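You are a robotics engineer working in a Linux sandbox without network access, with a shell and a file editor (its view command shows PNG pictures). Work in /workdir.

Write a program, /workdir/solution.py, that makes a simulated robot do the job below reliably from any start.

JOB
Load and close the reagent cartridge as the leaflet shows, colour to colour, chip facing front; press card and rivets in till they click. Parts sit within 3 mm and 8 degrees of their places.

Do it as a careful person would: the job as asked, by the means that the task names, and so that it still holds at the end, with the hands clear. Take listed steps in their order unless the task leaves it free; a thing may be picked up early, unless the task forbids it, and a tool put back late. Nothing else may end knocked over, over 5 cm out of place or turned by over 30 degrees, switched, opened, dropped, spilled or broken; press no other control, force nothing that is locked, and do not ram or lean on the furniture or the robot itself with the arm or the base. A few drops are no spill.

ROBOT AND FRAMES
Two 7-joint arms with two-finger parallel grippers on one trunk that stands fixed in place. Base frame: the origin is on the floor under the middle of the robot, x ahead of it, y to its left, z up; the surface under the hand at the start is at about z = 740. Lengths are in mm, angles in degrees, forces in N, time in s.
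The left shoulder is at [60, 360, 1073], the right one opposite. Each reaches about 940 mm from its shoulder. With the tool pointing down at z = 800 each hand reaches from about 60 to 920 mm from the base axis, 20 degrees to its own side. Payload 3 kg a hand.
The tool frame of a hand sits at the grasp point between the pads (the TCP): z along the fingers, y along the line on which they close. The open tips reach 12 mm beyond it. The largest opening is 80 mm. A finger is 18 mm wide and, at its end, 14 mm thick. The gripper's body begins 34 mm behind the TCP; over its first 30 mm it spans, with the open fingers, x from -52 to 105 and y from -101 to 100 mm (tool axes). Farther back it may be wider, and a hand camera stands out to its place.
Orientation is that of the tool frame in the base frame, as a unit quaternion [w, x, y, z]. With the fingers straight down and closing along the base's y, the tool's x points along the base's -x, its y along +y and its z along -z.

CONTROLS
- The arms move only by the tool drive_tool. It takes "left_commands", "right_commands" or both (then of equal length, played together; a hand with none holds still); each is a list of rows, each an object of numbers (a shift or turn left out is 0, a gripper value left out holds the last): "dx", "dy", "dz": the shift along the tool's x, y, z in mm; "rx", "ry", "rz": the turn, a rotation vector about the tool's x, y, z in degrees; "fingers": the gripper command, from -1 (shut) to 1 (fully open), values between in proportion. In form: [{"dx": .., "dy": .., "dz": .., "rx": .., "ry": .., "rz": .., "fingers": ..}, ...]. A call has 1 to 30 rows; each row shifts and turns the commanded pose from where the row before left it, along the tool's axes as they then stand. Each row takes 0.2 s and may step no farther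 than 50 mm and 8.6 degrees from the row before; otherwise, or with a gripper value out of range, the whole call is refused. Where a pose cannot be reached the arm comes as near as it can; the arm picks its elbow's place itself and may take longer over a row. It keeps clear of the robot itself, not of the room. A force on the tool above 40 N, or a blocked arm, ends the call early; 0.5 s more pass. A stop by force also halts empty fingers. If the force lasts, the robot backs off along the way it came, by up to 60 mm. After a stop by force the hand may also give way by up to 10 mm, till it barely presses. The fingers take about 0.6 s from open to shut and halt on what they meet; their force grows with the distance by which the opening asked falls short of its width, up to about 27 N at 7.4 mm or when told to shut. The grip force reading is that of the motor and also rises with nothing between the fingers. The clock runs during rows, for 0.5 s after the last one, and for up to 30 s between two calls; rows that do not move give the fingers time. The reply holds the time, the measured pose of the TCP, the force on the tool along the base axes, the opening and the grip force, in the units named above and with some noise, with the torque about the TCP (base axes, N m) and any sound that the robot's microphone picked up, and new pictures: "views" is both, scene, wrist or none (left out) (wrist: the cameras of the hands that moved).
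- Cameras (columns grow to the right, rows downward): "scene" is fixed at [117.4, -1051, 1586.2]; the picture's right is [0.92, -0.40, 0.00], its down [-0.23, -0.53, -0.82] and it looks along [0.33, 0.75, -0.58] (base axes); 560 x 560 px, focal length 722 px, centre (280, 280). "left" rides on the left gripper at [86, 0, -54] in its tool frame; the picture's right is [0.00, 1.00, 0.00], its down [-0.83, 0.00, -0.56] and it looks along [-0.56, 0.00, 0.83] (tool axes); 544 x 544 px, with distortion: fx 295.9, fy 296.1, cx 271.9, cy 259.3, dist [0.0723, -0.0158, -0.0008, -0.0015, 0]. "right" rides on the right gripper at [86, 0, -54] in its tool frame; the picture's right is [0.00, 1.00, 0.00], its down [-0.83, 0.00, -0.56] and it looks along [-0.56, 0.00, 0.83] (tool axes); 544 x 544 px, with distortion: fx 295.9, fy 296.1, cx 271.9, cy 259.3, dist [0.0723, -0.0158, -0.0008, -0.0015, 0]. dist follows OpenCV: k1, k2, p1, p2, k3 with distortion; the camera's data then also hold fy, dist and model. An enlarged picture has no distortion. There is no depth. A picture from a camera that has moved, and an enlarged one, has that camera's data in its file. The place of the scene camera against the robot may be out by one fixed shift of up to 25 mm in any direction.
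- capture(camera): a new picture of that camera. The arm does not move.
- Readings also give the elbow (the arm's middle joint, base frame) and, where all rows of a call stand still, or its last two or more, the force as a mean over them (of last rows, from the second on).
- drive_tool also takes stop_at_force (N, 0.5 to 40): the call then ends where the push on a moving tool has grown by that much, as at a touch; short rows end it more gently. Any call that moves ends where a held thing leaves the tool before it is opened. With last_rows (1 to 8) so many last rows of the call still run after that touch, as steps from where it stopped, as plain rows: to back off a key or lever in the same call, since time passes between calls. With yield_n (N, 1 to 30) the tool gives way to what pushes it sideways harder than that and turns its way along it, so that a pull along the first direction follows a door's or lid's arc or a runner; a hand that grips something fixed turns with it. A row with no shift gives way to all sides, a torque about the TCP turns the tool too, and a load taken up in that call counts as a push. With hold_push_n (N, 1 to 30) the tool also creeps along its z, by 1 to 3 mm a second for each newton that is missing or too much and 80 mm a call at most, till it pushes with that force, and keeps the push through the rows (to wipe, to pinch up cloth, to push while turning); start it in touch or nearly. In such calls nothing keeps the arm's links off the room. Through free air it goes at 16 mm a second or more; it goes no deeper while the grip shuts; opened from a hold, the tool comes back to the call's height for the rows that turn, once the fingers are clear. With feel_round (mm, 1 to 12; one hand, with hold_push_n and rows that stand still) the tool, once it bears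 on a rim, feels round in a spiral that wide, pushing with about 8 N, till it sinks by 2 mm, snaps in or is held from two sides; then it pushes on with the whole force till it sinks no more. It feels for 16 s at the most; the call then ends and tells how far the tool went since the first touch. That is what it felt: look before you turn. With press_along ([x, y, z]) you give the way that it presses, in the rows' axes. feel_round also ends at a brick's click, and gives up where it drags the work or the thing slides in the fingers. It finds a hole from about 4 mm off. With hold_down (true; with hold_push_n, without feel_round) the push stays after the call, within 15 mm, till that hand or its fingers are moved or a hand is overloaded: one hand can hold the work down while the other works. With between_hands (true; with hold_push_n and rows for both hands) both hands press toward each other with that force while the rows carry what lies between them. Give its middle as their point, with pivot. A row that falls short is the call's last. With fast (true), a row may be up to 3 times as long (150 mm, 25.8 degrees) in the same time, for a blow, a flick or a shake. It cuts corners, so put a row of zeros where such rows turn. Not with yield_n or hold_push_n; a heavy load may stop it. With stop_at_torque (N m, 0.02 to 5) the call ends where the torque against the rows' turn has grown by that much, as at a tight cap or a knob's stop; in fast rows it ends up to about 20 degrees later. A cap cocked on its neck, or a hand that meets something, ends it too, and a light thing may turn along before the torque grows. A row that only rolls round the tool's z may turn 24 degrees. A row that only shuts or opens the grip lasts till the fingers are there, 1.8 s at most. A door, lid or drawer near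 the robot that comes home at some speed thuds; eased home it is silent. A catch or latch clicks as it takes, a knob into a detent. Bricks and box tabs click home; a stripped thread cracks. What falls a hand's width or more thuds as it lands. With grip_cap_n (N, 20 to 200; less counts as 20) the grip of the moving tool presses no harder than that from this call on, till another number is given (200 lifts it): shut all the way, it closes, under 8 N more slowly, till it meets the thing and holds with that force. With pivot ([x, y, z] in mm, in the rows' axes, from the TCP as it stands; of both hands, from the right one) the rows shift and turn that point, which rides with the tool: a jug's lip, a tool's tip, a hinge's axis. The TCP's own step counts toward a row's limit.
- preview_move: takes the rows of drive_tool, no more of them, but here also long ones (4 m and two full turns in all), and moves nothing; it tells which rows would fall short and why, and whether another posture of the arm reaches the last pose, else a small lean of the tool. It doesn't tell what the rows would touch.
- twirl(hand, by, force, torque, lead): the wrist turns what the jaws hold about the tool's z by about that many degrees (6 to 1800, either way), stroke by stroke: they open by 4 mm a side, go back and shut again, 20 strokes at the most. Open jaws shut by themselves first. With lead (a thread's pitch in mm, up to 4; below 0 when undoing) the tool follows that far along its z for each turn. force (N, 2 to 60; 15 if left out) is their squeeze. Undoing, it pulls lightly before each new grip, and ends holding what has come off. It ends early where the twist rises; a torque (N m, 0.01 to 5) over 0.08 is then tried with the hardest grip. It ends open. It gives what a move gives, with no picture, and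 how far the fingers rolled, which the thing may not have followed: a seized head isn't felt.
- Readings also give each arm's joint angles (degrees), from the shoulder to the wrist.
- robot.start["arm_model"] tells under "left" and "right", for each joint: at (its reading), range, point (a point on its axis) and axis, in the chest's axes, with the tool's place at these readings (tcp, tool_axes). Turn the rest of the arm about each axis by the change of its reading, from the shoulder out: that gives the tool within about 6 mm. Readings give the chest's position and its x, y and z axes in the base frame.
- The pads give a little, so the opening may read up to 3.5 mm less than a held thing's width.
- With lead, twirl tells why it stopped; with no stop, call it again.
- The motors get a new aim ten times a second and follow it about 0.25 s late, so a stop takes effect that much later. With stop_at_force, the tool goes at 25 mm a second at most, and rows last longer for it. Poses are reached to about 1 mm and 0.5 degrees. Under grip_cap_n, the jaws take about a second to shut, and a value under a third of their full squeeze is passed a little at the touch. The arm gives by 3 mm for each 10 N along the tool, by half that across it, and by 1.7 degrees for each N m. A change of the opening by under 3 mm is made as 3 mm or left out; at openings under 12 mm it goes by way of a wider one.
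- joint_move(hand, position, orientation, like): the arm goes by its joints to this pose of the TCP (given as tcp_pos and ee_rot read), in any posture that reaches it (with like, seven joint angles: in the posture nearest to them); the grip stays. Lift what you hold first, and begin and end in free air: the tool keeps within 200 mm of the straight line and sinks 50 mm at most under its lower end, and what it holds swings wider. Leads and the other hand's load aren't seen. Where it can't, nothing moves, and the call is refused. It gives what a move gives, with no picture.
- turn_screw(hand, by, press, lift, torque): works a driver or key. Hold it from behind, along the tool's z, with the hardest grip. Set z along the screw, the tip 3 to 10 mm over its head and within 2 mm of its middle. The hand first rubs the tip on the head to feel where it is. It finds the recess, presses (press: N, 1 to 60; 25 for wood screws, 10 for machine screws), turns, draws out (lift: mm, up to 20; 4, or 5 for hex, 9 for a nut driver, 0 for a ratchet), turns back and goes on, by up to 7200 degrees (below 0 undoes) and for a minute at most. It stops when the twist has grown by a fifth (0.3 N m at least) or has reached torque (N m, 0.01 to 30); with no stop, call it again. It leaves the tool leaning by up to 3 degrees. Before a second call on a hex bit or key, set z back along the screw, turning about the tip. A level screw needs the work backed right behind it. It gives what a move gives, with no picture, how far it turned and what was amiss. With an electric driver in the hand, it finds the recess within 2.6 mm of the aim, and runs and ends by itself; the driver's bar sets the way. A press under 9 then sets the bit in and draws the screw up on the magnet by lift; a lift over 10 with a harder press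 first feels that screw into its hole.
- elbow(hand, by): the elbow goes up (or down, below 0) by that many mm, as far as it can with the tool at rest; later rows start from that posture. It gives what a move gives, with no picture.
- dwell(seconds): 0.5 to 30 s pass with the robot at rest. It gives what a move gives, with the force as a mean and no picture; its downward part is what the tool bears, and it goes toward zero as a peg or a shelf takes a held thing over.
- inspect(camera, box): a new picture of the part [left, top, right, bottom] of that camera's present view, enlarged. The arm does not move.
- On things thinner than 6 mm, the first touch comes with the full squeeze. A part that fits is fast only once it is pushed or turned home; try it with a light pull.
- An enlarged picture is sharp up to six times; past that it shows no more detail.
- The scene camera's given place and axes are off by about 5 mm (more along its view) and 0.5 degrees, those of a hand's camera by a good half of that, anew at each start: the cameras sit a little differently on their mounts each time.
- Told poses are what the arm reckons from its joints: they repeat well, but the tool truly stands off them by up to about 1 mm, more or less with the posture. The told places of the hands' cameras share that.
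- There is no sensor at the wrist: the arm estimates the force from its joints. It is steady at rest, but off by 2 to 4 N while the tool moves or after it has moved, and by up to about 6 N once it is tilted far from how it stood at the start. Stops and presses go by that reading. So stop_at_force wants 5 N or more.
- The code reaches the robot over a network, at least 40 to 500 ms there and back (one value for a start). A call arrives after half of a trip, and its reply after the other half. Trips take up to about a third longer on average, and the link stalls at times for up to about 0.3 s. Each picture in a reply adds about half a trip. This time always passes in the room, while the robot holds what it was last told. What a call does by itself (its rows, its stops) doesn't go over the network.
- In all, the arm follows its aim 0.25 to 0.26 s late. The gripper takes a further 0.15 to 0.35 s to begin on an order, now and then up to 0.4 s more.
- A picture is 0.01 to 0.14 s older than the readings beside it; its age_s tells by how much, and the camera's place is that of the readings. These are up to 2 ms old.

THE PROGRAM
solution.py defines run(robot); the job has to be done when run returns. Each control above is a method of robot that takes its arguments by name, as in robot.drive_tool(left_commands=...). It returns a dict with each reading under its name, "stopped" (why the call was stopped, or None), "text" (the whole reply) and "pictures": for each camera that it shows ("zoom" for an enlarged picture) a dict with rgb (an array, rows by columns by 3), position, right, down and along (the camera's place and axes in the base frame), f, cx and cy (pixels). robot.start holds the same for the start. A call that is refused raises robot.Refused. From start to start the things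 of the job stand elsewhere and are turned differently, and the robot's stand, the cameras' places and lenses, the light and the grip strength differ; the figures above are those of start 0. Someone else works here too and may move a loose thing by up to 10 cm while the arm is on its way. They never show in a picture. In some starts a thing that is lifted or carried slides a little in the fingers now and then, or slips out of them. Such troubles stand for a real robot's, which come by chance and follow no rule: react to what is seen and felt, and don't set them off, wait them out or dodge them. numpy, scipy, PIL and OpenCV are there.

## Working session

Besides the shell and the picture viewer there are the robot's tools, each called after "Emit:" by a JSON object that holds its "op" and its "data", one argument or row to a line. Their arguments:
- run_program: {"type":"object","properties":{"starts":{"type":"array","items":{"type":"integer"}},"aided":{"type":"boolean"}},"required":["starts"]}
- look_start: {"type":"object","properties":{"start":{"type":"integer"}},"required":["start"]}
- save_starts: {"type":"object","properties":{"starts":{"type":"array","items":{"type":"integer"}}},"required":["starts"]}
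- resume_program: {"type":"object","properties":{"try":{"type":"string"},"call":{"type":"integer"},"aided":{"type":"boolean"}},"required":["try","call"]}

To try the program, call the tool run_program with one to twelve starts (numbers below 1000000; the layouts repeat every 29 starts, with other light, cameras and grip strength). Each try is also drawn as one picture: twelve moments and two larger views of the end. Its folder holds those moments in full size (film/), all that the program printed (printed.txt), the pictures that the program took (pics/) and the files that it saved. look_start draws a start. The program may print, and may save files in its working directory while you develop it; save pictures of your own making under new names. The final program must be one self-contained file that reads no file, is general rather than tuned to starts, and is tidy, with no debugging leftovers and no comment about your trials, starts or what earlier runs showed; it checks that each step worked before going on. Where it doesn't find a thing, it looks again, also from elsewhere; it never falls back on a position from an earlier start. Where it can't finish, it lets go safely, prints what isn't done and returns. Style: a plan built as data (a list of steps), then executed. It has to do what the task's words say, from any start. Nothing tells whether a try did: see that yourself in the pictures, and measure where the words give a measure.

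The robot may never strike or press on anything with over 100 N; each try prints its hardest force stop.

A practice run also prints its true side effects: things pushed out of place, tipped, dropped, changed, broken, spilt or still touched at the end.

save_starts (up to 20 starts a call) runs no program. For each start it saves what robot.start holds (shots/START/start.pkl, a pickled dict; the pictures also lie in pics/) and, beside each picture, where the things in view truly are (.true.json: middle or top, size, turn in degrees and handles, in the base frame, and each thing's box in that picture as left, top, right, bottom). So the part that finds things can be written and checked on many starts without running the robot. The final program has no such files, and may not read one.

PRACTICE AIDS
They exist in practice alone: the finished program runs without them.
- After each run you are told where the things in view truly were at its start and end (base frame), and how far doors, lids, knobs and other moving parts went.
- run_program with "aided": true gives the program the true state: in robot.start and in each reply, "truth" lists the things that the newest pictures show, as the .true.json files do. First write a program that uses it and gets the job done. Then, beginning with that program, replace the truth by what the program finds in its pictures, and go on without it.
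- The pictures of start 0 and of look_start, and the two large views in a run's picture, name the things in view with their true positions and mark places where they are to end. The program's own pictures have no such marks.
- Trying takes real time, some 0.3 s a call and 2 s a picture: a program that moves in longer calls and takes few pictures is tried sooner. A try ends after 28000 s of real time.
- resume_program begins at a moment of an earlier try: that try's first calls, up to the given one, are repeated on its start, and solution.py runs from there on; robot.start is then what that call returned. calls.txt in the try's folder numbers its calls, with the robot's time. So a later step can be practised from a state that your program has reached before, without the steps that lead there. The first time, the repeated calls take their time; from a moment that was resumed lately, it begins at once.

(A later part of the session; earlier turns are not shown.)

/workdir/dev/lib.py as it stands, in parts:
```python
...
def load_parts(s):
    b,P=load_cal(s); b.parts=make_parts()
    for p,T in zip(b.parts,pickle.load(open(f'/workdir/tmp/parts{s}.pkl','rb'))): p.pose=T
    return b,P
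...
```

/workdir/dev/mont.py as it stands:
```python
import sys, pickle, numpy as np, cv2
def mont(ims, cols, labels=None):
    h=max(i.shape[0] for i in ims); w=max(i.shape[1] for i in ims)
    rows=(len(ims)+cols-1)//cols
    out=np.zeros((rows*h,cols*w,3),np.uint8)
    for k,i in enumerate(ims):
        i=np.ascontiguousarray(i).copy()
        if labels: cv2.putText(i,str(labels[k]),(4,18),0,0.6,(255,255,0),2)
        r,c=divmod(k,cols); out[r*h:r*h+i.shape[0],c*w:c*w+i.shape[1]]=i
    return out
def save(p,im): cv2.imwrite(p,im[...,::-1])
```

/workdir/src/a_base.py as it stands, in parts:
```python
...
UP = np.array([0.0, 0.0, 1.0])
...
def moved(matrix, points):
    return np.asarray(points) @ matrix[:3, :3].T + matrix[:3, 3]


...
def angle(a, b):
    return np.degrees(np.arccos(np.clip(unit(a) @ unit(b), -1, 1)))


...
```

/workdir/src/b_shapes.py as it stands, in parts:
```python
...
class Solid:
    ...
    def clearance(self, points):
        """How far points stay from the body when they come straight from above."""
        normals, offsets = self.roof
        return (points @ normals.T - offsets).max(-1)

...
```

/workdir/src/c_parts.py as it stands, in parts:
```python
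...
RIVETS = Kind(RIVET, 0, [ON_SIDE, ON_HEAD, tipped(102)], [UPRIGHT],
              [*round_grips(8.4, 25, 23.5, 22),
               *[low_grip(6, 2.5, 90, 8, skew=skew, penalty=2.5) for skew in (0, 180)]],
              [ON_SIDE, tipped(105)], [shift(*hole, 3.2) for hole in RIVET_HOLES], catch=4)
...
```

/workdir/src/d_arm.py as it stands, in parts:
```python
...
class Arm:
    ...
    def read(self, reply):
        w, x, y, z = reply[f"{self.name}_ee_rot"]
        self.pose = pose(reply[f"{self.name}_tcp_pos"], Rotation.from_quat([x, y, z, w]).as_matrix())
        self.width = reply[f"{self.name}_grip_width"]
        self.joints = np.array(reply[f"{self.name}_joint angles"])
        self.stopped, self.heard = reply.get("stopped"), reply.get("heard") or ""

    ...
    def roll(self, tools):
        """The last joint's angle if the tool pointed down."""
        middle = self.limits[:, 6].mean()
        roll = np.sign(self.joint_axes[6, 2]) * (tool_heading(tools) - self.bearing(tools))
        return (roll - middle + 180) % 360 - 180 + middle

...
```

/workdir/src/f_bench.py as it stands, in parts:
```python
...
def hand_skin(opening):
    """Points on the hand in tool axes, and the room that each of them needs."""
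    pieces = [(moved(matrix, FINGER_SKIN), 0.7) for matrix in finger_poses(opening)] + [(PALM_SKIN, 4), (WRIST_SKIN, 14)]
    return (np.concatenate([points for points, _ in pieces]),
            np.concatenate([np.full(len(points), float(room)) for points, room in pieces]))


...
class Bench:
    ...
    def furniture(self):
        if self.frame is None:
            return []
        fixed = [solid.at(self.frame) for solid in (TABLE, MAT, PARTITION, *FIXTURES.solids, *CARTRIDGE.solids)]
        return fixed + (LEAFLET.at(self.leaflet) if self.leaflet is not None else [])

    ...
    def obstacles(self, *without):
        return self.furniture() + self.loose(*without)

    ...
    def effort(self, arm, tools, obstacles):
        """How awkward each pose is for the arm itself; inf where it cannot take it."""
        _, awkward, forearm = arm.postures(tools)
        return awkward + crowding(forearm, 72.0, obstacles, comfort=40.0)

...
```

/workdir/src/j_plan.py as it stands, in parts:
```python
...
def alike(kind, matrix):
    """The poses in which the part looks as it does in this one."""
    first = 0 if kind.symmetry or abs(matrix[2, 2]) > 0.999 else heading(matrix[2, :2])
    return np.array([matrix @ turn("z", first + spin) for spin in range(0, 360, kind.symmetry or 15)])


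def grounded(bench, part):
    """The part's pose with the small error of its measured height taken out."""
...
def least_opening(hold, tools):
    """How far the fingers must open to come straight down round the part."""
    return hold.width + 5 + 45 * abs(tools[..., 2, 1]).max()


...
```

```bash
cd /workdir && cat > dev/blocked.py <<'E'
exec(open('/workdir/dev/lib.py').read())
b,P=load_parts(int(sys.argv[1])); p=[p for p in b.parts if p.name==sys.argv[2]][0]
for q in b.parts[:14]:
    if p.kind is RIVETS: q.pose=b.frame@q.seat
O=b.obstacles(); print(len(b.furniture()),'furniture')
for k,g in enumerate(p.kind.grips):
  for T in alike(p.kind,grounded(b,p))@g.tool:
    if T[2,2]<-.25 and abs(T[2,1])<.24:
        pts,nd=hand_skin(least_opening(g,T)); W=moved(T,pts)
        print(k,'tilt',round(angle(-T[:3,2],UP)),'camup %.1f'%T[2,0],[(i,round(float((s.clearance(W)-nd).min()),1),pts[(s.clearance(W)-nd).argmin()].round().astype(int).tolist()) for i,s in enumerate(O) if (s.clearance(W)-nd).min()<0][:3],[round(float(b.effort(a,T[None],O)[0]),1) for a in b.arms],[round(float(a.roll(T))) for a in b.arms])
print(b.arms[0].limits[:,6])
E
python3 dev/blocked.py 20 "front right rivet"
```

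```text
26 furniture
2 tilt 70 camup -0.9 [(0, -76.5, [113, 13, -74]), (1, -84.3, [113, 13, -74]), (7, -11.5, [30, 80, -110])] [inf, inf] [33, 20]
3 tilt 30 camup -0.5 [(1, -1.5, [97, 13, -49]), (12, -5.4, [97, -4, -49]), (14, -28.5, [89, 4, -54])] [0.5, inf] [33, 20]
4 tilt 20 camup -0.3 [(14, -18.0, [97, 13, -49]), (26, -1.6, [70, 13, -70]), (27, -4.8, [43, 13, -70])] [0.0, 1.5] [33, 20]
5 tilt 0 camup -0.0 [(27, -2.1, [89, 13, -54]), (29, -8.8, [97, 4, -49]), (51, -14.1, [97, -13, -49])] [0.0, inf] [33, 20]
6 tilt 0 camup -0.0 [(27, -1.1, [89, 13, -54]), (29, -8.8, [97, 4, -49]), (51, -14.2, [97, -13, -49])] [0.0, inf] [33, 20]
7 tilt 0 camup -0.0 [(27, -3.0, [89, 13, -54]), (29, -8.8, [97, 4, -49]), (51, -14.1, [97, -13, -49])] [0.1, inf] [33, 19]
8 tilt 20 camup -0.3 [(14, -17.8, [97, 13, -49]), (26, -1.6, [70, 13, -70]), (27, -4.6, [43, 13, -70])] [0.0, 1.5] [33, 20]
9 tilt 20 camup 0.3 [(25, -4.7, [-52, -16, -45])] [inf, inf] [33, 19]
10 tilt 0 camup 0.0 [(25, -18.1, [113, 13, -74])] [0.0, inf] [-147, -160]
11 tilt 0 camup 0.0 [(25, -13.1, [113, 13, -74]), (51, -3.8, [-52, -16, -54])] [0.0, inf] [-147, -160]
12 tilt 0 camup 0.0 [(25, -22.3, [113, 13, -74])] [0.1, inf] [-147, -161]
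13 tilt 20 camup 0.3 [(14, -6.3, [-52, -16, -45]), (26, -8.0, [-52, -16, -54]), (27, -8.0, [-52, -16, -54])] [0.0, 1.5] [-147, -160]
14 tilt 20 camup -0.3 [(25, -57.5, [113, 13, -74])] [inf, inf] [-147, -161]
15 tilt 0 camup -0.0 [(25, -36.1, [-18, 101, -34]), (26, -5.7, [18, -82, -34]), (27, -8.0, [26, -101, -50])] [0.2, inf] [-57, 109]
15 tilt 15 camup -0.3 [(0, -0.3, [9, -29, 12]), (14, -4.3, [18, -101, -34]), (25, -31.5, [-18, 101, -34])] [0.0, inf] [-57, 109]
15 tilt 30 camup -0.5 [(0, -0.8, [9, -29, 12]), (14, -11.6, [18, -101, -34]), (18, -9.1, [26, -72, -60])] [0.0, inf] [-57, 109]
15 tilt 45 camup -0.7 [(0, -22.9, [97, -13, -49]), (1, -1.9, [113, -13, -74]), (14, -14.4, [9, -101, -34])] [0.3, inf] [-57, 109]
15 tilt 60 camup -0.9 [(0, -51.1, [113, -13, -74]), (1, -1.7, [87, -13, -100]), (8, -4.1, [18, -82, -34])] [0.7, inf] [-57, 110]
15 tilt 75 camup -1.0 [(0, -81.2, [113, -13, -74]), (1, -18.1, [39, -25, -110]), (8, -13.0, [18, -72, -42])] [0.7, inf] [-58, 110]
15 tilt 75 camup 1.0 [(0, -37.0, [-52, -16, -45]), (1, -18.6, [-26, -101, -50]), (10, -10.4, [-30, -100, -165])] [inf, inf] [-57, 109]
15 tilt 60 camup 0.9 [(0, -19.2, [-52, -16, -45]), (1, -3.3, [-18, -101, -34]), (12, -7.1, [-18, -101, -34])] [inf, inf] [-57, 109]
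15 tilt 45 camup 0.7 [(0, -6.5, [-9, -29, 12]), (13, -10.0, [-26, -101, -60]), (14, -20.0, [-9, -101, -34])] [inf, inf] [-57, 109]
15 tilt 30 camup 0.5 [(0, -4.8, [-9, -29, 12]), (14, -15.5, [-18, -101, -34]), (25, -47.9, [-18, 101, -34])] [inf, inf] [-57, 109]
15 tilt 15 camup 0.3 [(0, -2.3, [-9, -29, 12]), (14, -6.3, [-18, -101, -34]), (25, -41.6, [-18, 101, -34])] [inf, inf] [-57, 109]
16 tilt 0 camup -0.0 [(25, -36.1, [18, -101, -34]), (26, -5.7, [-18, 82, -34]), (27, -8.0, [-26, 101, -50])] [inf, inf] [123, -71]
16 tilt 15 camup 0.3 [(0, -0.3, [-9, 29, 12]), (14, -4.3, [-18, 101, -34]), (25, -31.5, [18, -101, -34])] [1.0, inf] [123, -71]
16 tilt 30 camup 0.5 [(0, -0.8, [-9, 29, 12]), (14, -11.6, [-18, 101, -34]), (18, -9.1, [-26, 72, -60])] [0.2, inf] [123, -71]
16 tilt 45 camup 0.7 [(0, -0.9, [-9, 29, 12]), (14, -14.4, [-9, 101, -34]), (18, -8.0, [-18, 72, -50])] [0.2, inf] [123, -71]
16 tilt 60 camup 0.9 [(0, -12.4, [-52, 16, -45]), (8, -4.1, [-18, 82, -34]), (12, -0.2, [-18, 101, -34])] [0.7, inf] [123, -70]
16 tilt 75 camup 1.0 [(0, -29.4, [-52, 16, -45]), (1, -18.1, [-39, 25, -110]), (8, -13.0, [-18, 72, -42])] [0.6, inf] [122, -70]
16 tilt 75 camup -1.0 [(0, -88.7, [113, 13, -74]), (1, -18.6, [26, 101, -50]), (10, -10.4, [30, 100, -165])] [inf, inf] [123, -71]
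16 tilt 60 camup -0.9 [(0, -57.8, [113, 13, -74]), (1, -3.3, [18, 101, -34]), (12, -7.1, [18, 101, -34])] [inf, inf] [123, -71]
16 tilt 45 camup -0.7 [(0, -28.4, [97, 13, -49]), (13, -10.0, [26, 101, -60]), (14, -20.0, [9, 101, -34])] [inf, inf] [123, -71]
16 tilt 30 camup -0.5 [(0, -4.8, [9, 29, 12]), (14, -15.5, [18, 101, -34]), (25, -47.9, [18, -101, -34])] [inf, inf] [123, -71]
16 tilt 15 camup -0.3 [(0, -2.3, [9, 29, 12]), (14, -6.3, [18, 101, -34]), (25, -41.6, [18, -101, -34])] [inf, inf] [123, -71]
17 tilt 0 camup -0.0 [(25, -35.2, [-18, 101, -34]), (26, -9.6, [18, -82, -34]), (27, -9.6, [18, -82, -34])] [0.2, inf] [-57, 109]
17 tilt 15 camup -0.3 [(0, -1.3, [9, -29, 12]), (14, -5.3, [18, -101, -34]), (18, -1.5, [26, -72, -60])] [0.0, inf] [-57, 110]
17 tilt 30 camup -0.5 [(0, -2.8, [9, -29, 12]), (14, -13.6, [18, -101, -34]), (18, -8.7, [26, -72, -50])] [0.0, inf] [-57, 110]
17 tilt 45 camup -0.7 [(0, -25.7, [97, -13, -49]), (1, -2.3, [113, -13, -74]), (14, -16.5, [9, -101, -34])] [0.4, inf] [-57, 110]
17 tilt 60 camup -0.9 [(0, -54.5, [113, -13, -74]), (1, -2.1, [87, -13, -100]), (8, -7.6, [18, -82, -34])] [0.7, inf] [-58, 110]
17 tilt 75 camup -1.0 [(0, -85.0, [113, -13, -74]), (1, -21.6, [39, -25, -110]), (8, -16.9, [18, -72, -42])] [0.7, inf] [-58, 110]
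17 tilt 75 camup 1.0 [(0, -33.1, [-52, -16, -45]), (1, -14.7, [-26, -101, -50]), (10, -6.6, [-30, -100, -165])] [inf, inf] [-57, 109]
17 tilt 60 camup 0.9 [(0, -15.7, [-52, -16, -45]), (12, -3.7, [-18, -101, -34]), (13, -19.6, [-26, -101, -70])] [inf, inf] [-57, 109]
17 tilt 45 camup 0.7 [(0, -3.7, [-9, -29, 12]), (13, -7.2, [-26, -101, -60]), (14, -19.5, [-18, -101, -34])] [inf, inf] [-57, 109]
17 tilt 30 camup 0.5 [(0, -2.8, [-9, -29, 12]), (14, -13.6, [-18, -101, -34]), (25, -46.1, [-18, 101, -34])] [inf, inf] [-57, 109]
17 tilt 15 camup 0.3 [(0, -1.3, [-9, -29, 12]), (14, -5.3, [-18, -101, -34]), (25, -40.3, [-18, 101, -34])] [inf, inf] [-57, 109]
18 tilt 0 camup -0.0 [(25, -35.2, [18, -101, -34]), (26, -9.6, [-18, 82, -34]), (27, -9.6, [-18, 82, -34])] [inf, inf] [123, -71]
18 tilt 15 camup 0.3 [(0, -1.3, [-9, 29, 12]), (14, -5.3, [-18, 101, -34]), (18, -1.5, [-26, 72, -60])] [0.9, inf] [123, -70]
18 tilt 30 camup 0.5 [(0, -2.8, [-9, 29, 12]), (14, -13.6, [-18, 101, -34]), (18, -8.7, [-26, 72, -50])] [0.2, inf] [123, -70]
18 tilt 45 camup 0.7 [(0, -3.7, [-9, 29, 12]), (14, -16.5, [-9, 101, -34]), (18, -9.1, [-18, 72, -50])] [0.3, inf] [123, -70]
18 tilt 60 camup 0.9 [(0, -15.9, [-52, 16, -45]), (1, -0.4, [-10, 37, -12]), (8, -7.6, [-18, 82, -34])] [0.6, inf] [122, -70]
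18 tilt 75 camup 1.0 [(0, -33.2, [-52, 16, -45]), (1, -21.6, [-39, 25, -110]), (8, -16.9, [-18, 72, -42])] [0.6, inf] [122, -70]
18 tilt 75 camup -1.0 [(0, -84.9, [113, 13, -74]), (1, -14.7, [26, 101, -50]), (10, -6.6, [30, 100, -165])] [inf, inf] [123, -71]
18 tilt 60 camup -0.9 [(0, -54.3, [113, 13, -74]), (12, -3.7, [18, 101, -34]), (13, -19.6, [26, 101, -70])] [inf, inf] [123, -71]
18 tilt 45 camup -0.7 [(0, -25.6, [97, 13, -49]), (13, -7.2, [26, 101, -60]), (14, -19.5, [18, 101, -34])] [inf, inf] [123, -71]
18 tilt 30 camup -0.5 [(0, -2.8, [9, 29, 12]), (14, -13.6, [18, 101, -34]), (25, -46.1, [18, -101, -34])] [inf, inf] [123, -71]
18 tilt 15 camup -0.3 [(0, -1.3, [9, 29, 12]), (14, -5.3, [18, 101, -34]), (25, -40.3, [18, -101, -34])] [inf, inf] [123, -71]
19 tilt 0 camup -0.0 [(25, -34.4, [-18, 101, -34]), (26, -11.9, [18, -91, -34]), (27, -12.8, [18, -82, -42])] [0.1, inf] [-57, 110]
19 tilt 15 camup -0.3 [(0, -2.3, [9, -29, 12]), (14, -6.3, [18, -101, -34]), (18, -5.2, [26, -72, -60])] [0.0, inf] [-58, 110]
19 tilt 30 camup -0.5 [(0, -4.8, [9, -29, 12]), (1, -0.2, [102, -13, -57]), (14, -12.1, [18, -101, -34])] [0.0, inf] [-58, 110]
19 tilt 45 camup -0.7 [(0, -28.6, [97, -13, -49]), (1, -2.8, [113, -13, -74]), (14, -13.8, [9, -101, -34])] [0.5, inf] [-58, 110]
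19 tilt 60 camup -0.9 [(0, -58.0, [113, -13, -74]), (1, -3.4, [10, -37, -12]), (8, -11.0, [18, -72, -34])] [0.6, inf] [-58, 110]
19 tilt 75 camup -1.0 [(0, -88.9, [113, -13, -74]), (1, -21.8, [39, -25, -110]), (8, -16.8, [18, -72, -42])] [0.7, inf] [-58, 110]
19 tilt 75 camup 1.0 [(0, -29.3, [-52, -16, -45]), (1, -10.9, [-26, -101, -50]), (10, -2.7, [-30, -100, -165])] [inf, inf] [-57, 109]
19 tilt 60 camup 0.9 [(0, -12.3, [-52, -16, -45]), (12, -0.2, [-18, -101, -34]), (13, -18.8, [-26, -101, -70])] [inf, inf] [-57, 109]
19 tilt 45 camup 0.7 [(0, -0.9, [-9, -29, 12]), (13, -4.5, [-26, -101, -60]), (14, -20.7, [-18, -101, -34])] [inf, inf] [-57, 109]
19 tilt 30 camup 0.5 [(0, -0.8, [-9, -29, 12]), (14, -11.6, [-18, -101, -34]), (25, -44.4, [-18, 101, -34])] [inf, inf] [-57, 109]
19 tilt 15 camup 0.3 [(0, -0.3, [-9, -29, 12]), (14, -4.2, [-18, -101, -34]), (25, -39.0, [-18, 101, -34])] [inf, inf] [-57, 110]
20 tilt 0 camup -0.0 [(25, -34.4, [18, -101, -34]), (26, -11.9, [-18, 91, -34]), (27, -12.8, [-18, 82, -42])] [inf, inf] [123, -70]
20 tilt 15 camup 0.3 [(0, -2.3, [-9, 29, 12]), (14, -6.3, [-18, 101, -34]), (18, -5.2, [-26, 72, -60])] [0.9, inf] [122, -70]
20 tilt 30 camup 0.5 [(0, -4.8, [-9, 29, 12]), (14, -12.1, [-18, 101, -34]), (18, -8.4, [-26, 72, -50])] [0.2, inf] [122, -70]
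20 tilt 45 camup 0.7 [(0, -6.5, [-9, 29, 12]), (14, -13.8, [-9, 101, -34]), (18, -8.1, [-18, 72, -42])] [0.4, inf] [122, -70]
20 tilt 60 camup 0.9 [(0, -19.3, [-52, 16, -45]), (1, -3.4, [-10, 37, -12]), (8, -11.0, [-18, 72, -34])] [0.6, inf] [122, -70]
20 tilt 75 camup 1.0 [(0, -37.1, [-52, 16, -45]), (1, -21.8, [-39, 25, -110]), (8, -16.8, [-18, 72, -42])] [0.7, inf] [122, -70]
20 tilt 75 camup -1.0 [(0, -81.0, [113, 13, -74]), (1, -10.9, [26, 101, -50]), (10, -2.7, [30, 100, -165])] [inf, inf] [123, -71]
20 tilt 60 camup -0.9 [(0, -50.9, [113, 13, -74]), (12, -0.2, [18, 101, -34]), (13, -18.8, [26, 101, -70])] [inf, inf] [123, -71]
20 tilt 45 camup -0.7 [(0, -22.7, [97, 13, -49]), (13, -4.5, [26, 101, -60]), (14, -20.7, [18, 101, -34])] [inf, inf] [123, -71]
20 tilt 30 camup -0.5 [(0, -0.8, [9, 29, 12]), (14, -11.6, [18, 101, -34]), (25, -44.4, [18, -101, -34])] [inf, inf] [123, -71]
20 tilt 15 camup -0.3 [(0, -0.3, [9, 29, 12]), (14, -4.2, [18, 101, -34]), (25, -39.0, [18, -101, -34])] [inf, inf] [123, -70]
21 tilt 60 camup 0.9 [(0, -13.4, [-52, 16, -45]), (25, -75.0, [-46, 9, -128])] [inf, inf] [33, 19]
22 tilt 0 camup -0.0 [(27, -4.0, [89, 13, -54]), (29, -8.8, [97, -13, -49]), (51, -14.2, [97, -13, -49])] [0.5, inf] [32, 19]
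23 tilt 0 camup 0.0 [(25, -32.9, [113, 13, -74])] [0.5, inf] [-148, -161]
[-209.  119.]
```

```bash
cd /workdir && wc -l src/*.py
```

```text
   80 src/a_base.py
  182 src/b_shapes.py
   88 src/c_models.py
  116 src/c_parts.py
  184 src/d_arm.py
  170 src/e_vision.py
  157 src/f_bench.py
  142 src/g_setup.py
  206 src/h_search.py
   91 src/i_watch.py
  182 src/j_plan.py
  201 src/k_handle.py
   77 src/m_run.py
 1876 total
```

```bash
cd /workdir && cat src/a_base.py src/b_shapes.py src/c_models.py src/c_parts.py
```

```text
"""Load and close the reagent cartridge.

Lengths are in mm, angles in degrees unless a name says otherwise, poses are 4 x 4 matrices.
"""
import itertools
from contextlib import suppress
from dataclasses import dataclass, field
from functools import cache, cached_property

import cv2
import numpy as np
from numpy.linalg import inv, norm
from scipy.optimize import linear_sum_assignment
from scipy.spatial.transform import Rotation


class Trouble(Exception):
    """A step did not work out; the text says what was seen or felt."""


# ---------------------------------------------------------------- poses

UP = np.array([0.0, 0.0, 1.0])


def pose(position=(0, 0, 0), axes=np.eye(3)):
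    matrix = np.eye(4)
    matrix[:3, :3], matrix[:3, 3] = axes, position
    return matrix


def shift(x=0.0, y=0.0, z=0.0):
    return pose((x, y, z))


def turn(axis, degrees):
    return pose(axes=Rotation.from_euler(axis, degrees, degrees=True).as_matrix())


def raised(matrix, height):
    return shift(z=height) @ matrix


def moved(matrix, points):
    return np.asarray(points) @ matrix[:3, :3].T + matrix[:3, 3]


def unit(vectors):
    return vectors / np.maximum(norm(vectors, axis=-1, keepdims=True), 1e-9)


def rotation_vector(axes):
    return Rotation.from_matrix(axes).as_rotvec(degrees=True)


def angle(a, b):
    return np.degrees(np.arccos(np.clip(unit(a) @ unit(b), -1, 1)))


def heading(vector):
    return np.degrees(np.arctan2(vector[1], vector[0]))


def gap(a, b):
    """Distance and angle between two poses."""
    return norm(a[:3, 3] - b[:3, 3]), norm(rotation_vector(a[:3, :3].T @ b[:3, :3]))


def between(a, b, share):
    part = Rotation.from_rotvec(share * rotation_vector(a[:3, :3].T @ b[:3, :3]), degrees=True)
    return pose(a[:3, 3] + share * (b[:3, 3] - a[:3, 3]), a[:3, :3] @ part.as_matrix())


def nudged(matrix, change, pivot):
    """The pose after a small shift (change[:3]) and turn (change[3:], radians) about the pivot."""
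    axes = Rotation.from_rotvec(change[3:]).as_matrix()
    return pose(pivot + change[:3] - axes @ pivot, axes) @ matrix


FINGERS_DOWN = turn("y", 180)


# ---------------------------------------------------------------- shapes

def circle(count):
    turns = np.linspace(0, 2 * np.pi, count, endpoint=False)
    return np.c_[np.cos(turns), np.sin(turns), np.zeros(count)]


FACINGS = np.r_[circle(16), [UP, -UP]]


class Solid:
    """A convex body, given by its corners."""

    def __init__(self, corners, paint=None, axes=np.eye(3)):
        self.corners, self.paint, self.axes = corners, paint, axes
        self.low, self.high = corners.min(0), corners.max(0)
        self.centre = (self.low + self.high) / 2
        self.radius = norm(self.high - self.centre)

    def at(self, matrix):
        return Solid(moved(matrix, self.corners), self.paint, matrix[:3, :3] @ self.axes)

    def bounds(self, normals):
        return normals, (self.corners @ normals.T).max(0)

    @cached_property
    def faces(self):
        return self.bounds(FACINGS @ self.axes.T)

    @cached_property
    def roof(self):
        """The faces that bound the body and all the space under it."""
        normals = np.r_[FACINGS @ self.axes.T, [UP]]
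        normals = np.r_[normals[normals[:, 2] > 0.01], normals * [1, 1, 0]]
        normals = unit(normals[norm(normals, axis=1) > 0.1])
        return self.bounds(np.unique(normals.round(3), axis=0))

    def clearance(self, points):
        """How far points stay from the body when they come straight from above."""
        normals, offsets = self.roof
        return (points @ normals.T - offsets).max(-1)

    def hides(self, points, eye, shrink=0.3):
        """Whether the body lies between each point and the eye."""
        normals, offsets = self.faces
        outside = points @ normals.T - offsets + shrink
        rate = (eye - points) @ normals.T
        cut = -outside / np.where(abs(rate) < 1e-9, 1e-9, rate)
        enter = np.where(rate <= -1e-9, cut, 0).max(1)
        return enter < np.where(rate > -1e-9, cut, 1).min(1)

    def silhouette(self, eye, spacing):
        """Points of the outline seen from the eye, and the outward normals there."""
        rays = self.corners - eye
        ahead = unit(self.centre - eye)
        side = unit(np.cross(ahead, [0.8, 0.6, 0.01]))
        flat = rays @ np.c_[side, np.cross(ahead, side)] / np.maximum(rays @ ahead, 1)[:, None]
        ring = rays[cv2.convexHull(flat.astype("f4"), returnPoints=False)[:, 0]]
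        onward = np.roll(ring, -1, axis=0)
        lengths = np.linalg.norm(np.cross(onward - ring, unit(ring)), axis=1) + 1e-6
        ends = np.cumsum(lengths)
        places = np.arange(spacing / 2, ends[-1], spacing)
        edge = np.searchsorted(ends, places)
        share = ((ends[edge] - places) / lengths[edge])[:, None]
        points = eye + share * ring[edge] + (1 - share) * onward[edge]
        return points, unit(np.cross(onward, ring))[edge]

    def skin(self, spacing):
        """Points spread over the surface."""
        local = self.corners @ self.axes
        lines = [np.linspace(a, b, int(np.ceil((b - a) / spacing)) + 1) for a, b in zip(local.min(0), local.max(0))]
        points = np.array(list(itertools.product(*lines))) @ self.axes.T
        normals, offsets = self.faces
        for _ in range(2):
            excess = points @ normals.T - offsets
            points = points - np.maximum(excess.max(1), 0)[:, None] * normals[excess.argmax(1)]
        return points[(points @ normals.T - offsets).max(1) > -0.3 * spacing]


def block(x, y, z, paint=None, rounding=0.0):
    signs = np.array(list(itertools.product((-1, 1), repeat=3)))
    core = np.array(list(itertools.product(x, y, z)), float) - rounding * signs
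    bulges = unit(np.array(list(itertools.product((0, 1, 2), repeat=3)))[1:]) if rounding else np.zeros((1, 3))
    return Solid((core[:, None] + rounding * signs[:, None] * bulges).reshape(-1, 3), paint)


def skin(solids, spacing):
    """Points about that far apart on the outside of the solids."""
    points = np.concatenate([solid.skin(spacing) for solid in solids])
    for solid in solids:
        normals, offsets = solid.faces
        points = points[(points @ normals.T - offsets).max(1) > -0.3 * spacing]
    return points[np.unique(np.floor(points / (0.6 * spacing)), axis=0, return_index=True)[1]]


def turned(profile, paint=None, x=0.0, y=0.0):
    """A body of revolution about an upright axis; the profile lists (radius, height)."""
    return Solid(np.concatenate([radius * circle(32) + [x, y, z] for radius, z in profile]), paint)


@dataclass
class Mark:
    """A line on a face. It shows where its face looks at the eye and its wall does not."""
    points: np.ndarray
    tangents: np.ndarray
    face: np.ndarray
    walls: np.ndarray = None


def ring(x, y, z, radius, hole=False):
    spokes = circle(int(np.clip(4 * radius, 16, 40)))
    return Mark(radius * spokes + [x, y, z], np.cross(UP, spokes), UP, -spokes if hole else None)


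def stroke(start, end, face, count=8):
    points = np.linspace(start, end, 2 * count + 1)[1::2]
    return Mark(points, np.tile(unit(points[-1] - points[0]), (count, 1)), np.array(face, float))


def hidden(points, eye, solids):
    """Whether any of the solids lies between each point and the eye."""
    covered = np.zeros(len(points), bool)
    if len(points) and solids:
        middle = points.mean(0)
        sight = unit(eye - middle)
        offsets = np.array([solid.centre for solid in solids]) - middle
        aside = norm(offsets - np.maximum(offsets @ sight, 0)[:, None] * sight, axis=1)
        spread = norm(points - middle, axis=1).max()
        for solid, distance in zip(solids, aside):
            if distance < solid.radius + spread:
                covered |= solid.hides(points, eye)
    return covered


@dataclass(eq=False)
class Shape:
    """Solids and marks that move together. Solids without paint only hide things and stand in the way."""
    solids: list
    marks: list = field(default_factory=list)
    spacing: float = 2.0

    def at(self, matrix):
        return [solid.at(matrix) for solid in self.solids]

    @cached_property
    def corners(self):
        return np.concatenate([solid.corners for solid in self.solids])

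    @cached_property
    def centre(self):
        return (self.corners.min(0) + self.corners.max(0)) / 2

    @cached_property
    def radius(self):
        return norm(self.corners - self.centre, axis=1).max()

    @cached_property
    def skin(self):
        return skin(self.solids, max(3, self.radius / 10))

    def outline(self, matrix, eye, spacing=None):
        """The edges seen from the eye: points, their normals across the line of sight, and the solid of each."""
        eye = moved(inv(matrix), eye)
        pieces = []
        for index, solid in enumerate(self.solids):
            if solid.paint:
                points, normals = solid.silhouette(eye, spacing or self.spacing)
                seen = ~hidden(points, eye, self.solids[:index] + self.solids[index + 1:])
                pieces.append(np.c_[points, normals, np.full(len(points), index)][seen])
        lines = [np.zeros((0, 7))]
        for mark in self.marks:
            sight = unit(eye - mark.points)
            seen = sight @ mark.face > 0.25
            if mark.walls is not None:
                seen &= (sight * mark.walls).sum(1) < 0
            lines.append(np.c_[mark.points, unit(np.cross(mark.tangents, sight)), np.full(len(sight), -1)][seen])
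        lines = np.concatenate(lines)
        lines = lines[~hidden(lines[:, :3] + 0.5 * unit(eye - lines[:, :3]), eye, self.solids)]
        edges = np.concatenate(pieces + [lines[::int(np.ceil((spacing or self.spacing) / self.spacing))]])
        return moved(matrix, edges[:, :3]), edges[:, 3:6] @ matrix[:3, :3].T, edges[:, 6].astype(int)


# ---------------------------------------------------------------- what there is
# Bench axes: from the middle of the cartridge's underside to the right, to the back and up.

TABLE_HEIGHT = 740.0
MAT_THICKNESS = 8.0
WELL_TOP = 35.2
POST_TOP = 64.3
WELLS = {colour: (12 + 28 * column, row)
         for row, colours in ((27, "red orange yellow green"), (-27, "blue purple pink brown"))
         for column, colour in enumerate(colours.split())}
BAYS = {"teal": (-94, 14), "black": (-60, 14), "cream": (-26, 14)}
SOCKET = (-88, -36)
SLOT = (-42, -38)
POSTS = {"front left": (-121, -40), "back left": (-121, 40), "front right": (121, -28), "back right": (121, 28)}
VIAL_HOLES = [(182 + 42 * column, row) for row in (-96, -54) for column in range(4)]
RIVET_HOLES = [(-185 - 40 * column, -170) for column in range(4)]
TUBE_STAND = (-180, -95)
CARD_STAND = (-265, -95)
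RING_COLOURS = {"red": (215, 75, 70), "orange": (230, 140, 80), "yellow": (225, 200, 80), "green": (80, 190, 110),
                "blue": (80, 135, 215), "purple": (155, 110, 210), "pink": (230, 140, 180), "brown": (160, 110, 70)}

BORES = Shape([], [ring(*post, POST_TOP, 3.25) for post in POSTS.values()])
CARTRIDGE = Shape(
    [block((-130, 130), (-50, 50), (0, 4)),
     block((-4, 112), (-47, 47), (0, 35)),
     block((-111, -9), (-22, 45), (0, 35)),
     block((-60, -24), (-43, -33), (0, 32.5)),
     turned([(9, 0), (9, 35)], None, *SOCKET),
     *[turned([(7.5, 0), (7.5, 60)], None, *post) for post in POSTS.values()],
     *[turned([(5.2, 60), (5.2, POST_TOP)], None, *post) for post in POSTS.values()]],
    [*[ring(*well, WELL_TOP, 13) for well in WELLS.values()],
     *BORES.marks, ring(*SOCKET, 35, 5.8, hole=True)])

TABLE = block((-900, 900), (-275, 450), (-40, -MAT_THICKNESS))
MAT = block((-340, 340), (-224, 80), (-MAT_THICKNESS, 0))
PARTITION = block((-900, 900), (420, 450), (0, 450))
FIXTURES = Shape(
    [block((160, 330), (-118, -32), (0, 20)),
     block((-326, -164), (-191, -149), (0, 16.2)),
     block((-194, -166), (-109, -81), (0, 16)),
     block((-284, -246), (-101, -89), (0, 10)),
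     *[block((u - 16, u + 16), (v - 16, v + 16), (0, 8)) for u in (-121, 121) for v in (-41, 41)],
     block((-620, -400), (130, 330), (-8, 40))],
    [*[ring(*hole, 20, 8.3, hole=True) for hole in VIAL_HOLES],
     *[ring(*hole, 16.2, 3.25, hole=True) for hole in RIVET_HOLES]])

LEAFLET = Shape([block((-211.5, 211.5), (0, 3), (0, 303), "light").at(turn("x", -30))], spacing=8)

VIAL = Shape([turned([(6, 0), (8, 3), (8, 42)], "light"), turned([(9, 42), (9, 54), (8, 55)], "vivid")],
             [ring(0, 0, 55, 4.5)])
TANK = Shape([block((-14, 14), (-28, 28), (0, 43), "light", 1.5), block((-14, 14), (-28, 28), (43, 55), "any", 1.5)],
             [ring(0, 0, 55, 8)], spacing=3)
TUBE = Shape([turned([(3.5, 0), (5.5, 3), (5.5, 34.5)], "any"), turned([(6.6, 34.5), (6.6, 44), (5.5, 45)], "light")],
             [ring(0, 0, 45, 3.3)], spacing=1.5)
CARD = Shape([block((-14.9, 14.9), (-2, 2), (0, 36), "vivid", 0.8)],
             [*[stroke((x, -2.3, 23), (x, -2.3, 31.5), (0, -1, 0), 4) for x in (-5, 5)],
              *[stroke((-5, -2.3, z), (5, -2.3, z), (0, -1, 0), 4) for z in (23, 31.5)],
              *[stroke((14.7 * side, -1.5, 35.8), (14.7 * side, 1.5, 35.8), (0.3 * side, 0, 0), 4) for side in (-1, 1)]])
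RIVET = Shape([turned([(1.8, 0), (3, 3), (3, 13)], "dark"), turned([(8.4, 13), (8.4, 23), (7, 25)], "dark")],
              [ring(0, 0, 25, 7)], spacing=1.2)
COVER = Shape([block((-130, 130), (-50, 50), (0, 4), "light"), block((-7.5, 44.5), (-7, 7), (4, 24))],
              [*[ring(*well, 4, 6.5, hole=True) for well in WELLS.values()],
               *[ring(*bay, 4, 11, hole=True) for bay in BAYS.values()],
               *[ring(*post, 4, 5.8, hole=True) for post in POSTS.values()],
               ring(*SOCKET, 4, 5, hole=True)], spacing=6)

# The hand, in tool axes. A finger is given from its pad's face outward.
FINGER = [block((-9, 9), (0, 14), (-6, 12)), block((-9, 9), (8, 18), (-12, -6)),
          block((-10, 10), (8, 22), (-18, -12)), block((-11, 11), (4, 25), (-34, -18))]
PALM = [block((-18, 18), (-101, 101), (-50, -34)), block((-26, 26), (-101, 101), (-110, -50)),
        block((-52, -26), (-16, 16), (-82, -45)), block((26, 87), (-13, 13), (-100, -70)),
        block((-12, 14), (-13, 13), (-30, 0)).at(shift(85, 0, -57) @ turn("y", -34)),
        turned([(46, -295), (46, -110)]), block((-30, 30), (-100, 100), (-165, -110))]
PAD = Shape([], [stroke((8.8, 9.3, -3), (8.8, 9.3, 8), (1, 0, 0), 12),
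                 stroke((8.8, 2, -5.65), (8.8, 8, -5.65), (1, 0, 0)),
                 stroke((-6, 8.2, -5.65), (6, 8.2, -5.65), (0, 0, -1), 12),
                 stroke((-8.8, 2, -5.65), (-8.8, 7, -5.65), (0, 0, -1))])


def finger_poses(opening):
    return [np.diag([1.0, side, 1, 1]) @ shift(y=opening / 2) for side in (1, -1)]


def fingers(tool, opening):
    """The parts of the hand that its own camera sees."""
    return [solid.at(tool @ matrix) for matrix in finger_poses(opening) for solid in FINGER] + [PALM[0].at(tool)]


# ---------------------------------------------------------------- the parts

@dataclass(eq=False)
class Grip:
    """How the hand sits on a part."""
    tool: np.ndarray     # in the part's axes
    width: float
    penalty: float = 0.0


def grip(width, height, lean=0, out=0.0, across=0.0, skew=0, spin=0, penalty=0.0):
    """The pads' middle at that height and so far off the part's axis, the hand leaning from the axis toward x."""
    middle = turn("z", spin) @ shift(out, across, height)
    return Grip(middle @ turn("y", lean) @ FINGERS_DOWN @ turn("z", skew) @ shift(z=-3), width, penalty)


def low_grip(width, height, lean, half, **more):
    """A grip from above on a lying part, half being half its thickness: the fingertips just clear the ground."""
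    tilt = np.radians(lean)
    return grip(width, height, lean, max(1.5 + 9 * (abs(np.cos(tilt)) + abs(np.sin(tilt))) - half, 0), **more)


def round_grips(radius, length, top, side):
    """Grips on the cap of a round part, standing or lying, and clumsier ones that free it from a tight place."""
    return [grip(2 * radius, top), grip(2 * radius, top + 3, penalty=0.8), grip(2 * radius, top + 2, 20, penalty=1.5),
            *[low_grip(2 * radius, side, lean, radius - 0.3) for lean in (60, 70)],
            *[low_grip(2 * radius, height, lean, radius - 0.5, skew=skew, penalty=1.5) for skew in (0, 180)
              for height, lean in ((side - 2, 90), (side + 4, 90), (0.6 * length, 90), (side, 70), (side - 5, 110))],
            *[low_grip(length, length / 2, 90, radius - 0.5, across=across, skew=skew, penalty=2)
              for across in (-4, 0, 4) for skew in (90, -90)],
            grip(2 * radius, length - 14, 150, 3.5)]


def tipped(degrees):
    return turn("y", -degrees)


UPRIGHT, ON_SIDE, ON_EDGE, ON_HEAD = np.eye(4), tipped(90), turn("x", 90), tipped(180)
END_FOR_END = [UPRIGHT, ON_HEAD]


@dataclass(eq=False)
class Kind:
    """What parts of one sort share."""
    shape: Shape
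    symmetry: int        # the least turn about its own axis, in degrees, that leaves it alike; 0 if it is round
    rests: list          # the attitudes in which it is searched for, the likelier first
    lookalikes: list     # turns about its middle that leave its outline much the same
    grips: list
    stances: list        # the attitudes in which it may be set down on the way
    holders: list = ()   # the holes and stands, in bench axes, that hold it upright
    step: int = 2        # how finely pictures are searched for it
    catch: float = 0.0   # how far above its seat the catch begins, if it clicks in


COVERS = Kind(COVER, 360, [UPRIGHT], [UPRIGHT, turn("z", 180)],
              [grip(14, 15, out=4, skew=skew) for skew in (0, 180)], [], step=6)
TANKS = Kind(TANK, 180, [UPRIGHT, ON_SIDE, ON_EDGE], [turn("x", 90 * count) for count in range(4)],
             [grip(56, 45), grip(56, 47, 20, penalty=1.5), grip(56, 42, 60, 2), grip(56, 42, 70, 2), grip(56, 14, 150, 3),
              *[grip(28, 45, out=out, spin=90, penalty=2) for out in (-15, 0, 15)],
              *[grip(56, height, lean, 8, skew=skew, penalty=1.5) for skew in (0, 180)
                for height, lean in ((12, 90), (28, 90), (43, 90), (35, 70), (20, 110), (12, 120))],
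              *[grip(55, 27.5, 90, 8, across, skew, penalty=2) for across in (-14, 0, 14) for skew in (90, -90)],
              grip(28, 42, 60, 14, spin=90, penalty=3)], [UPRIGHT, ON_SIDE, tipped(100)], step=3)
VIALS = Kind(VIAL, 0, [UPRIGHT, tipped(88.5)], END_FOR_END, round_grips(9, 55, 46, 45), [UPRIGHT, tipped(88.5)],
             [shift(*hole, 2) for hole in VIAL_HOLES])
TUBES = Kind(TUBE, 0, [UPRIGHT, tipped(88.5)], END_FOR_END, round_grips(6.6, 45, 39, 38), [UPRIGHT, tipped(88.5)],
             [shift(*TUBE_STAND, 2)])
CARDS = Kind(CARD, 360, [UPRIGHT, ON_EDGE], [a @ b for a in END_FOR_END for b in (UPRIGHT, turn("z", 180))],
             [*[grip(4, 31, skew=skew) for skew in (0, 180)],
              *[low_grip(30, 30, lean, 2.5, spin=spin) for lean in (60, 70) for spin in (90, -90)]], [],
             [shift(*CARD_STAND)], catch=4.5)
RIVETS = Kind(RIVET, 0, [ON_SIDE, ON_HEAD, tipped(102)], [UPRIGHT],
              [*round_grips(8.4, 25, 23.5, 22),
               *[low_grip(6, 2.5, 90, 8, skew=skew, penalty=2.5) for skew in (0, 180)]],
              [ON_SIDE, tipped(105)], [shift(*hole, 3.2) for hole in RIVET_HOLES], catch=4)
KINDS = [COVERS, TANKS, VIALS, TUBES, CARDS, RIVETS]

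CAP_COLOURS = {"red": (204, 63, 50), "orange": (205, 117, 46), "yellow": (210, 184, 65), "green": (50, 140, 72),
               "blue": (44, 99, 165), "purple": (126, 86, 176), "pink": (227, 142, 167), "brown": (112, 75, 42),
               "teal": (33, 135, 131), "black": (32, 36, 35), "cream": (215, 207, 180)}


@dataclass(eq=False)
class Part:
    """One part: where it belongs (bench axes), and where it is as far as that is known (base axes)."""
    name: str
    kind: Kind
    seat: np.ndarray
    colour: tuple = None
    pose: np.ndarray = None
    trace: np.ndarray = None     # where it was last known to be, once it is lost
    clicked: bool = False

    @property
    def shape(self):
        return self.kind.shape

    @property
    def middle(self):
        return moved(self.pose, self.shape.centre)

    def lose(self):
        if self.pose is not None:
            self.trace, self.pose = self.middle, None


def make_parts():
    return [*[Part(f"{colour} tank", TANKS, shift(*bay, 4.7), CAP_COLOURS[colour]) for colour, bay in BAYS.items()],
            *[Part(f"{colour} vial", VIALS, shift(*well, 4.7), CAP_COLOURS[colour]) for colour, well in WELLS.items()],
            Part("chip card", CARDS, shift(*SLOT, 20)),
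            Part("library tube", TUBES, shift(*SOCKET, 15)),
            Part("cover", COVERS, shift(z=61)),
            *[Part(f"{corner} rivet", RIVETS, shift(*post, 52.5)) for corner, post in POSTS.items()]]
```

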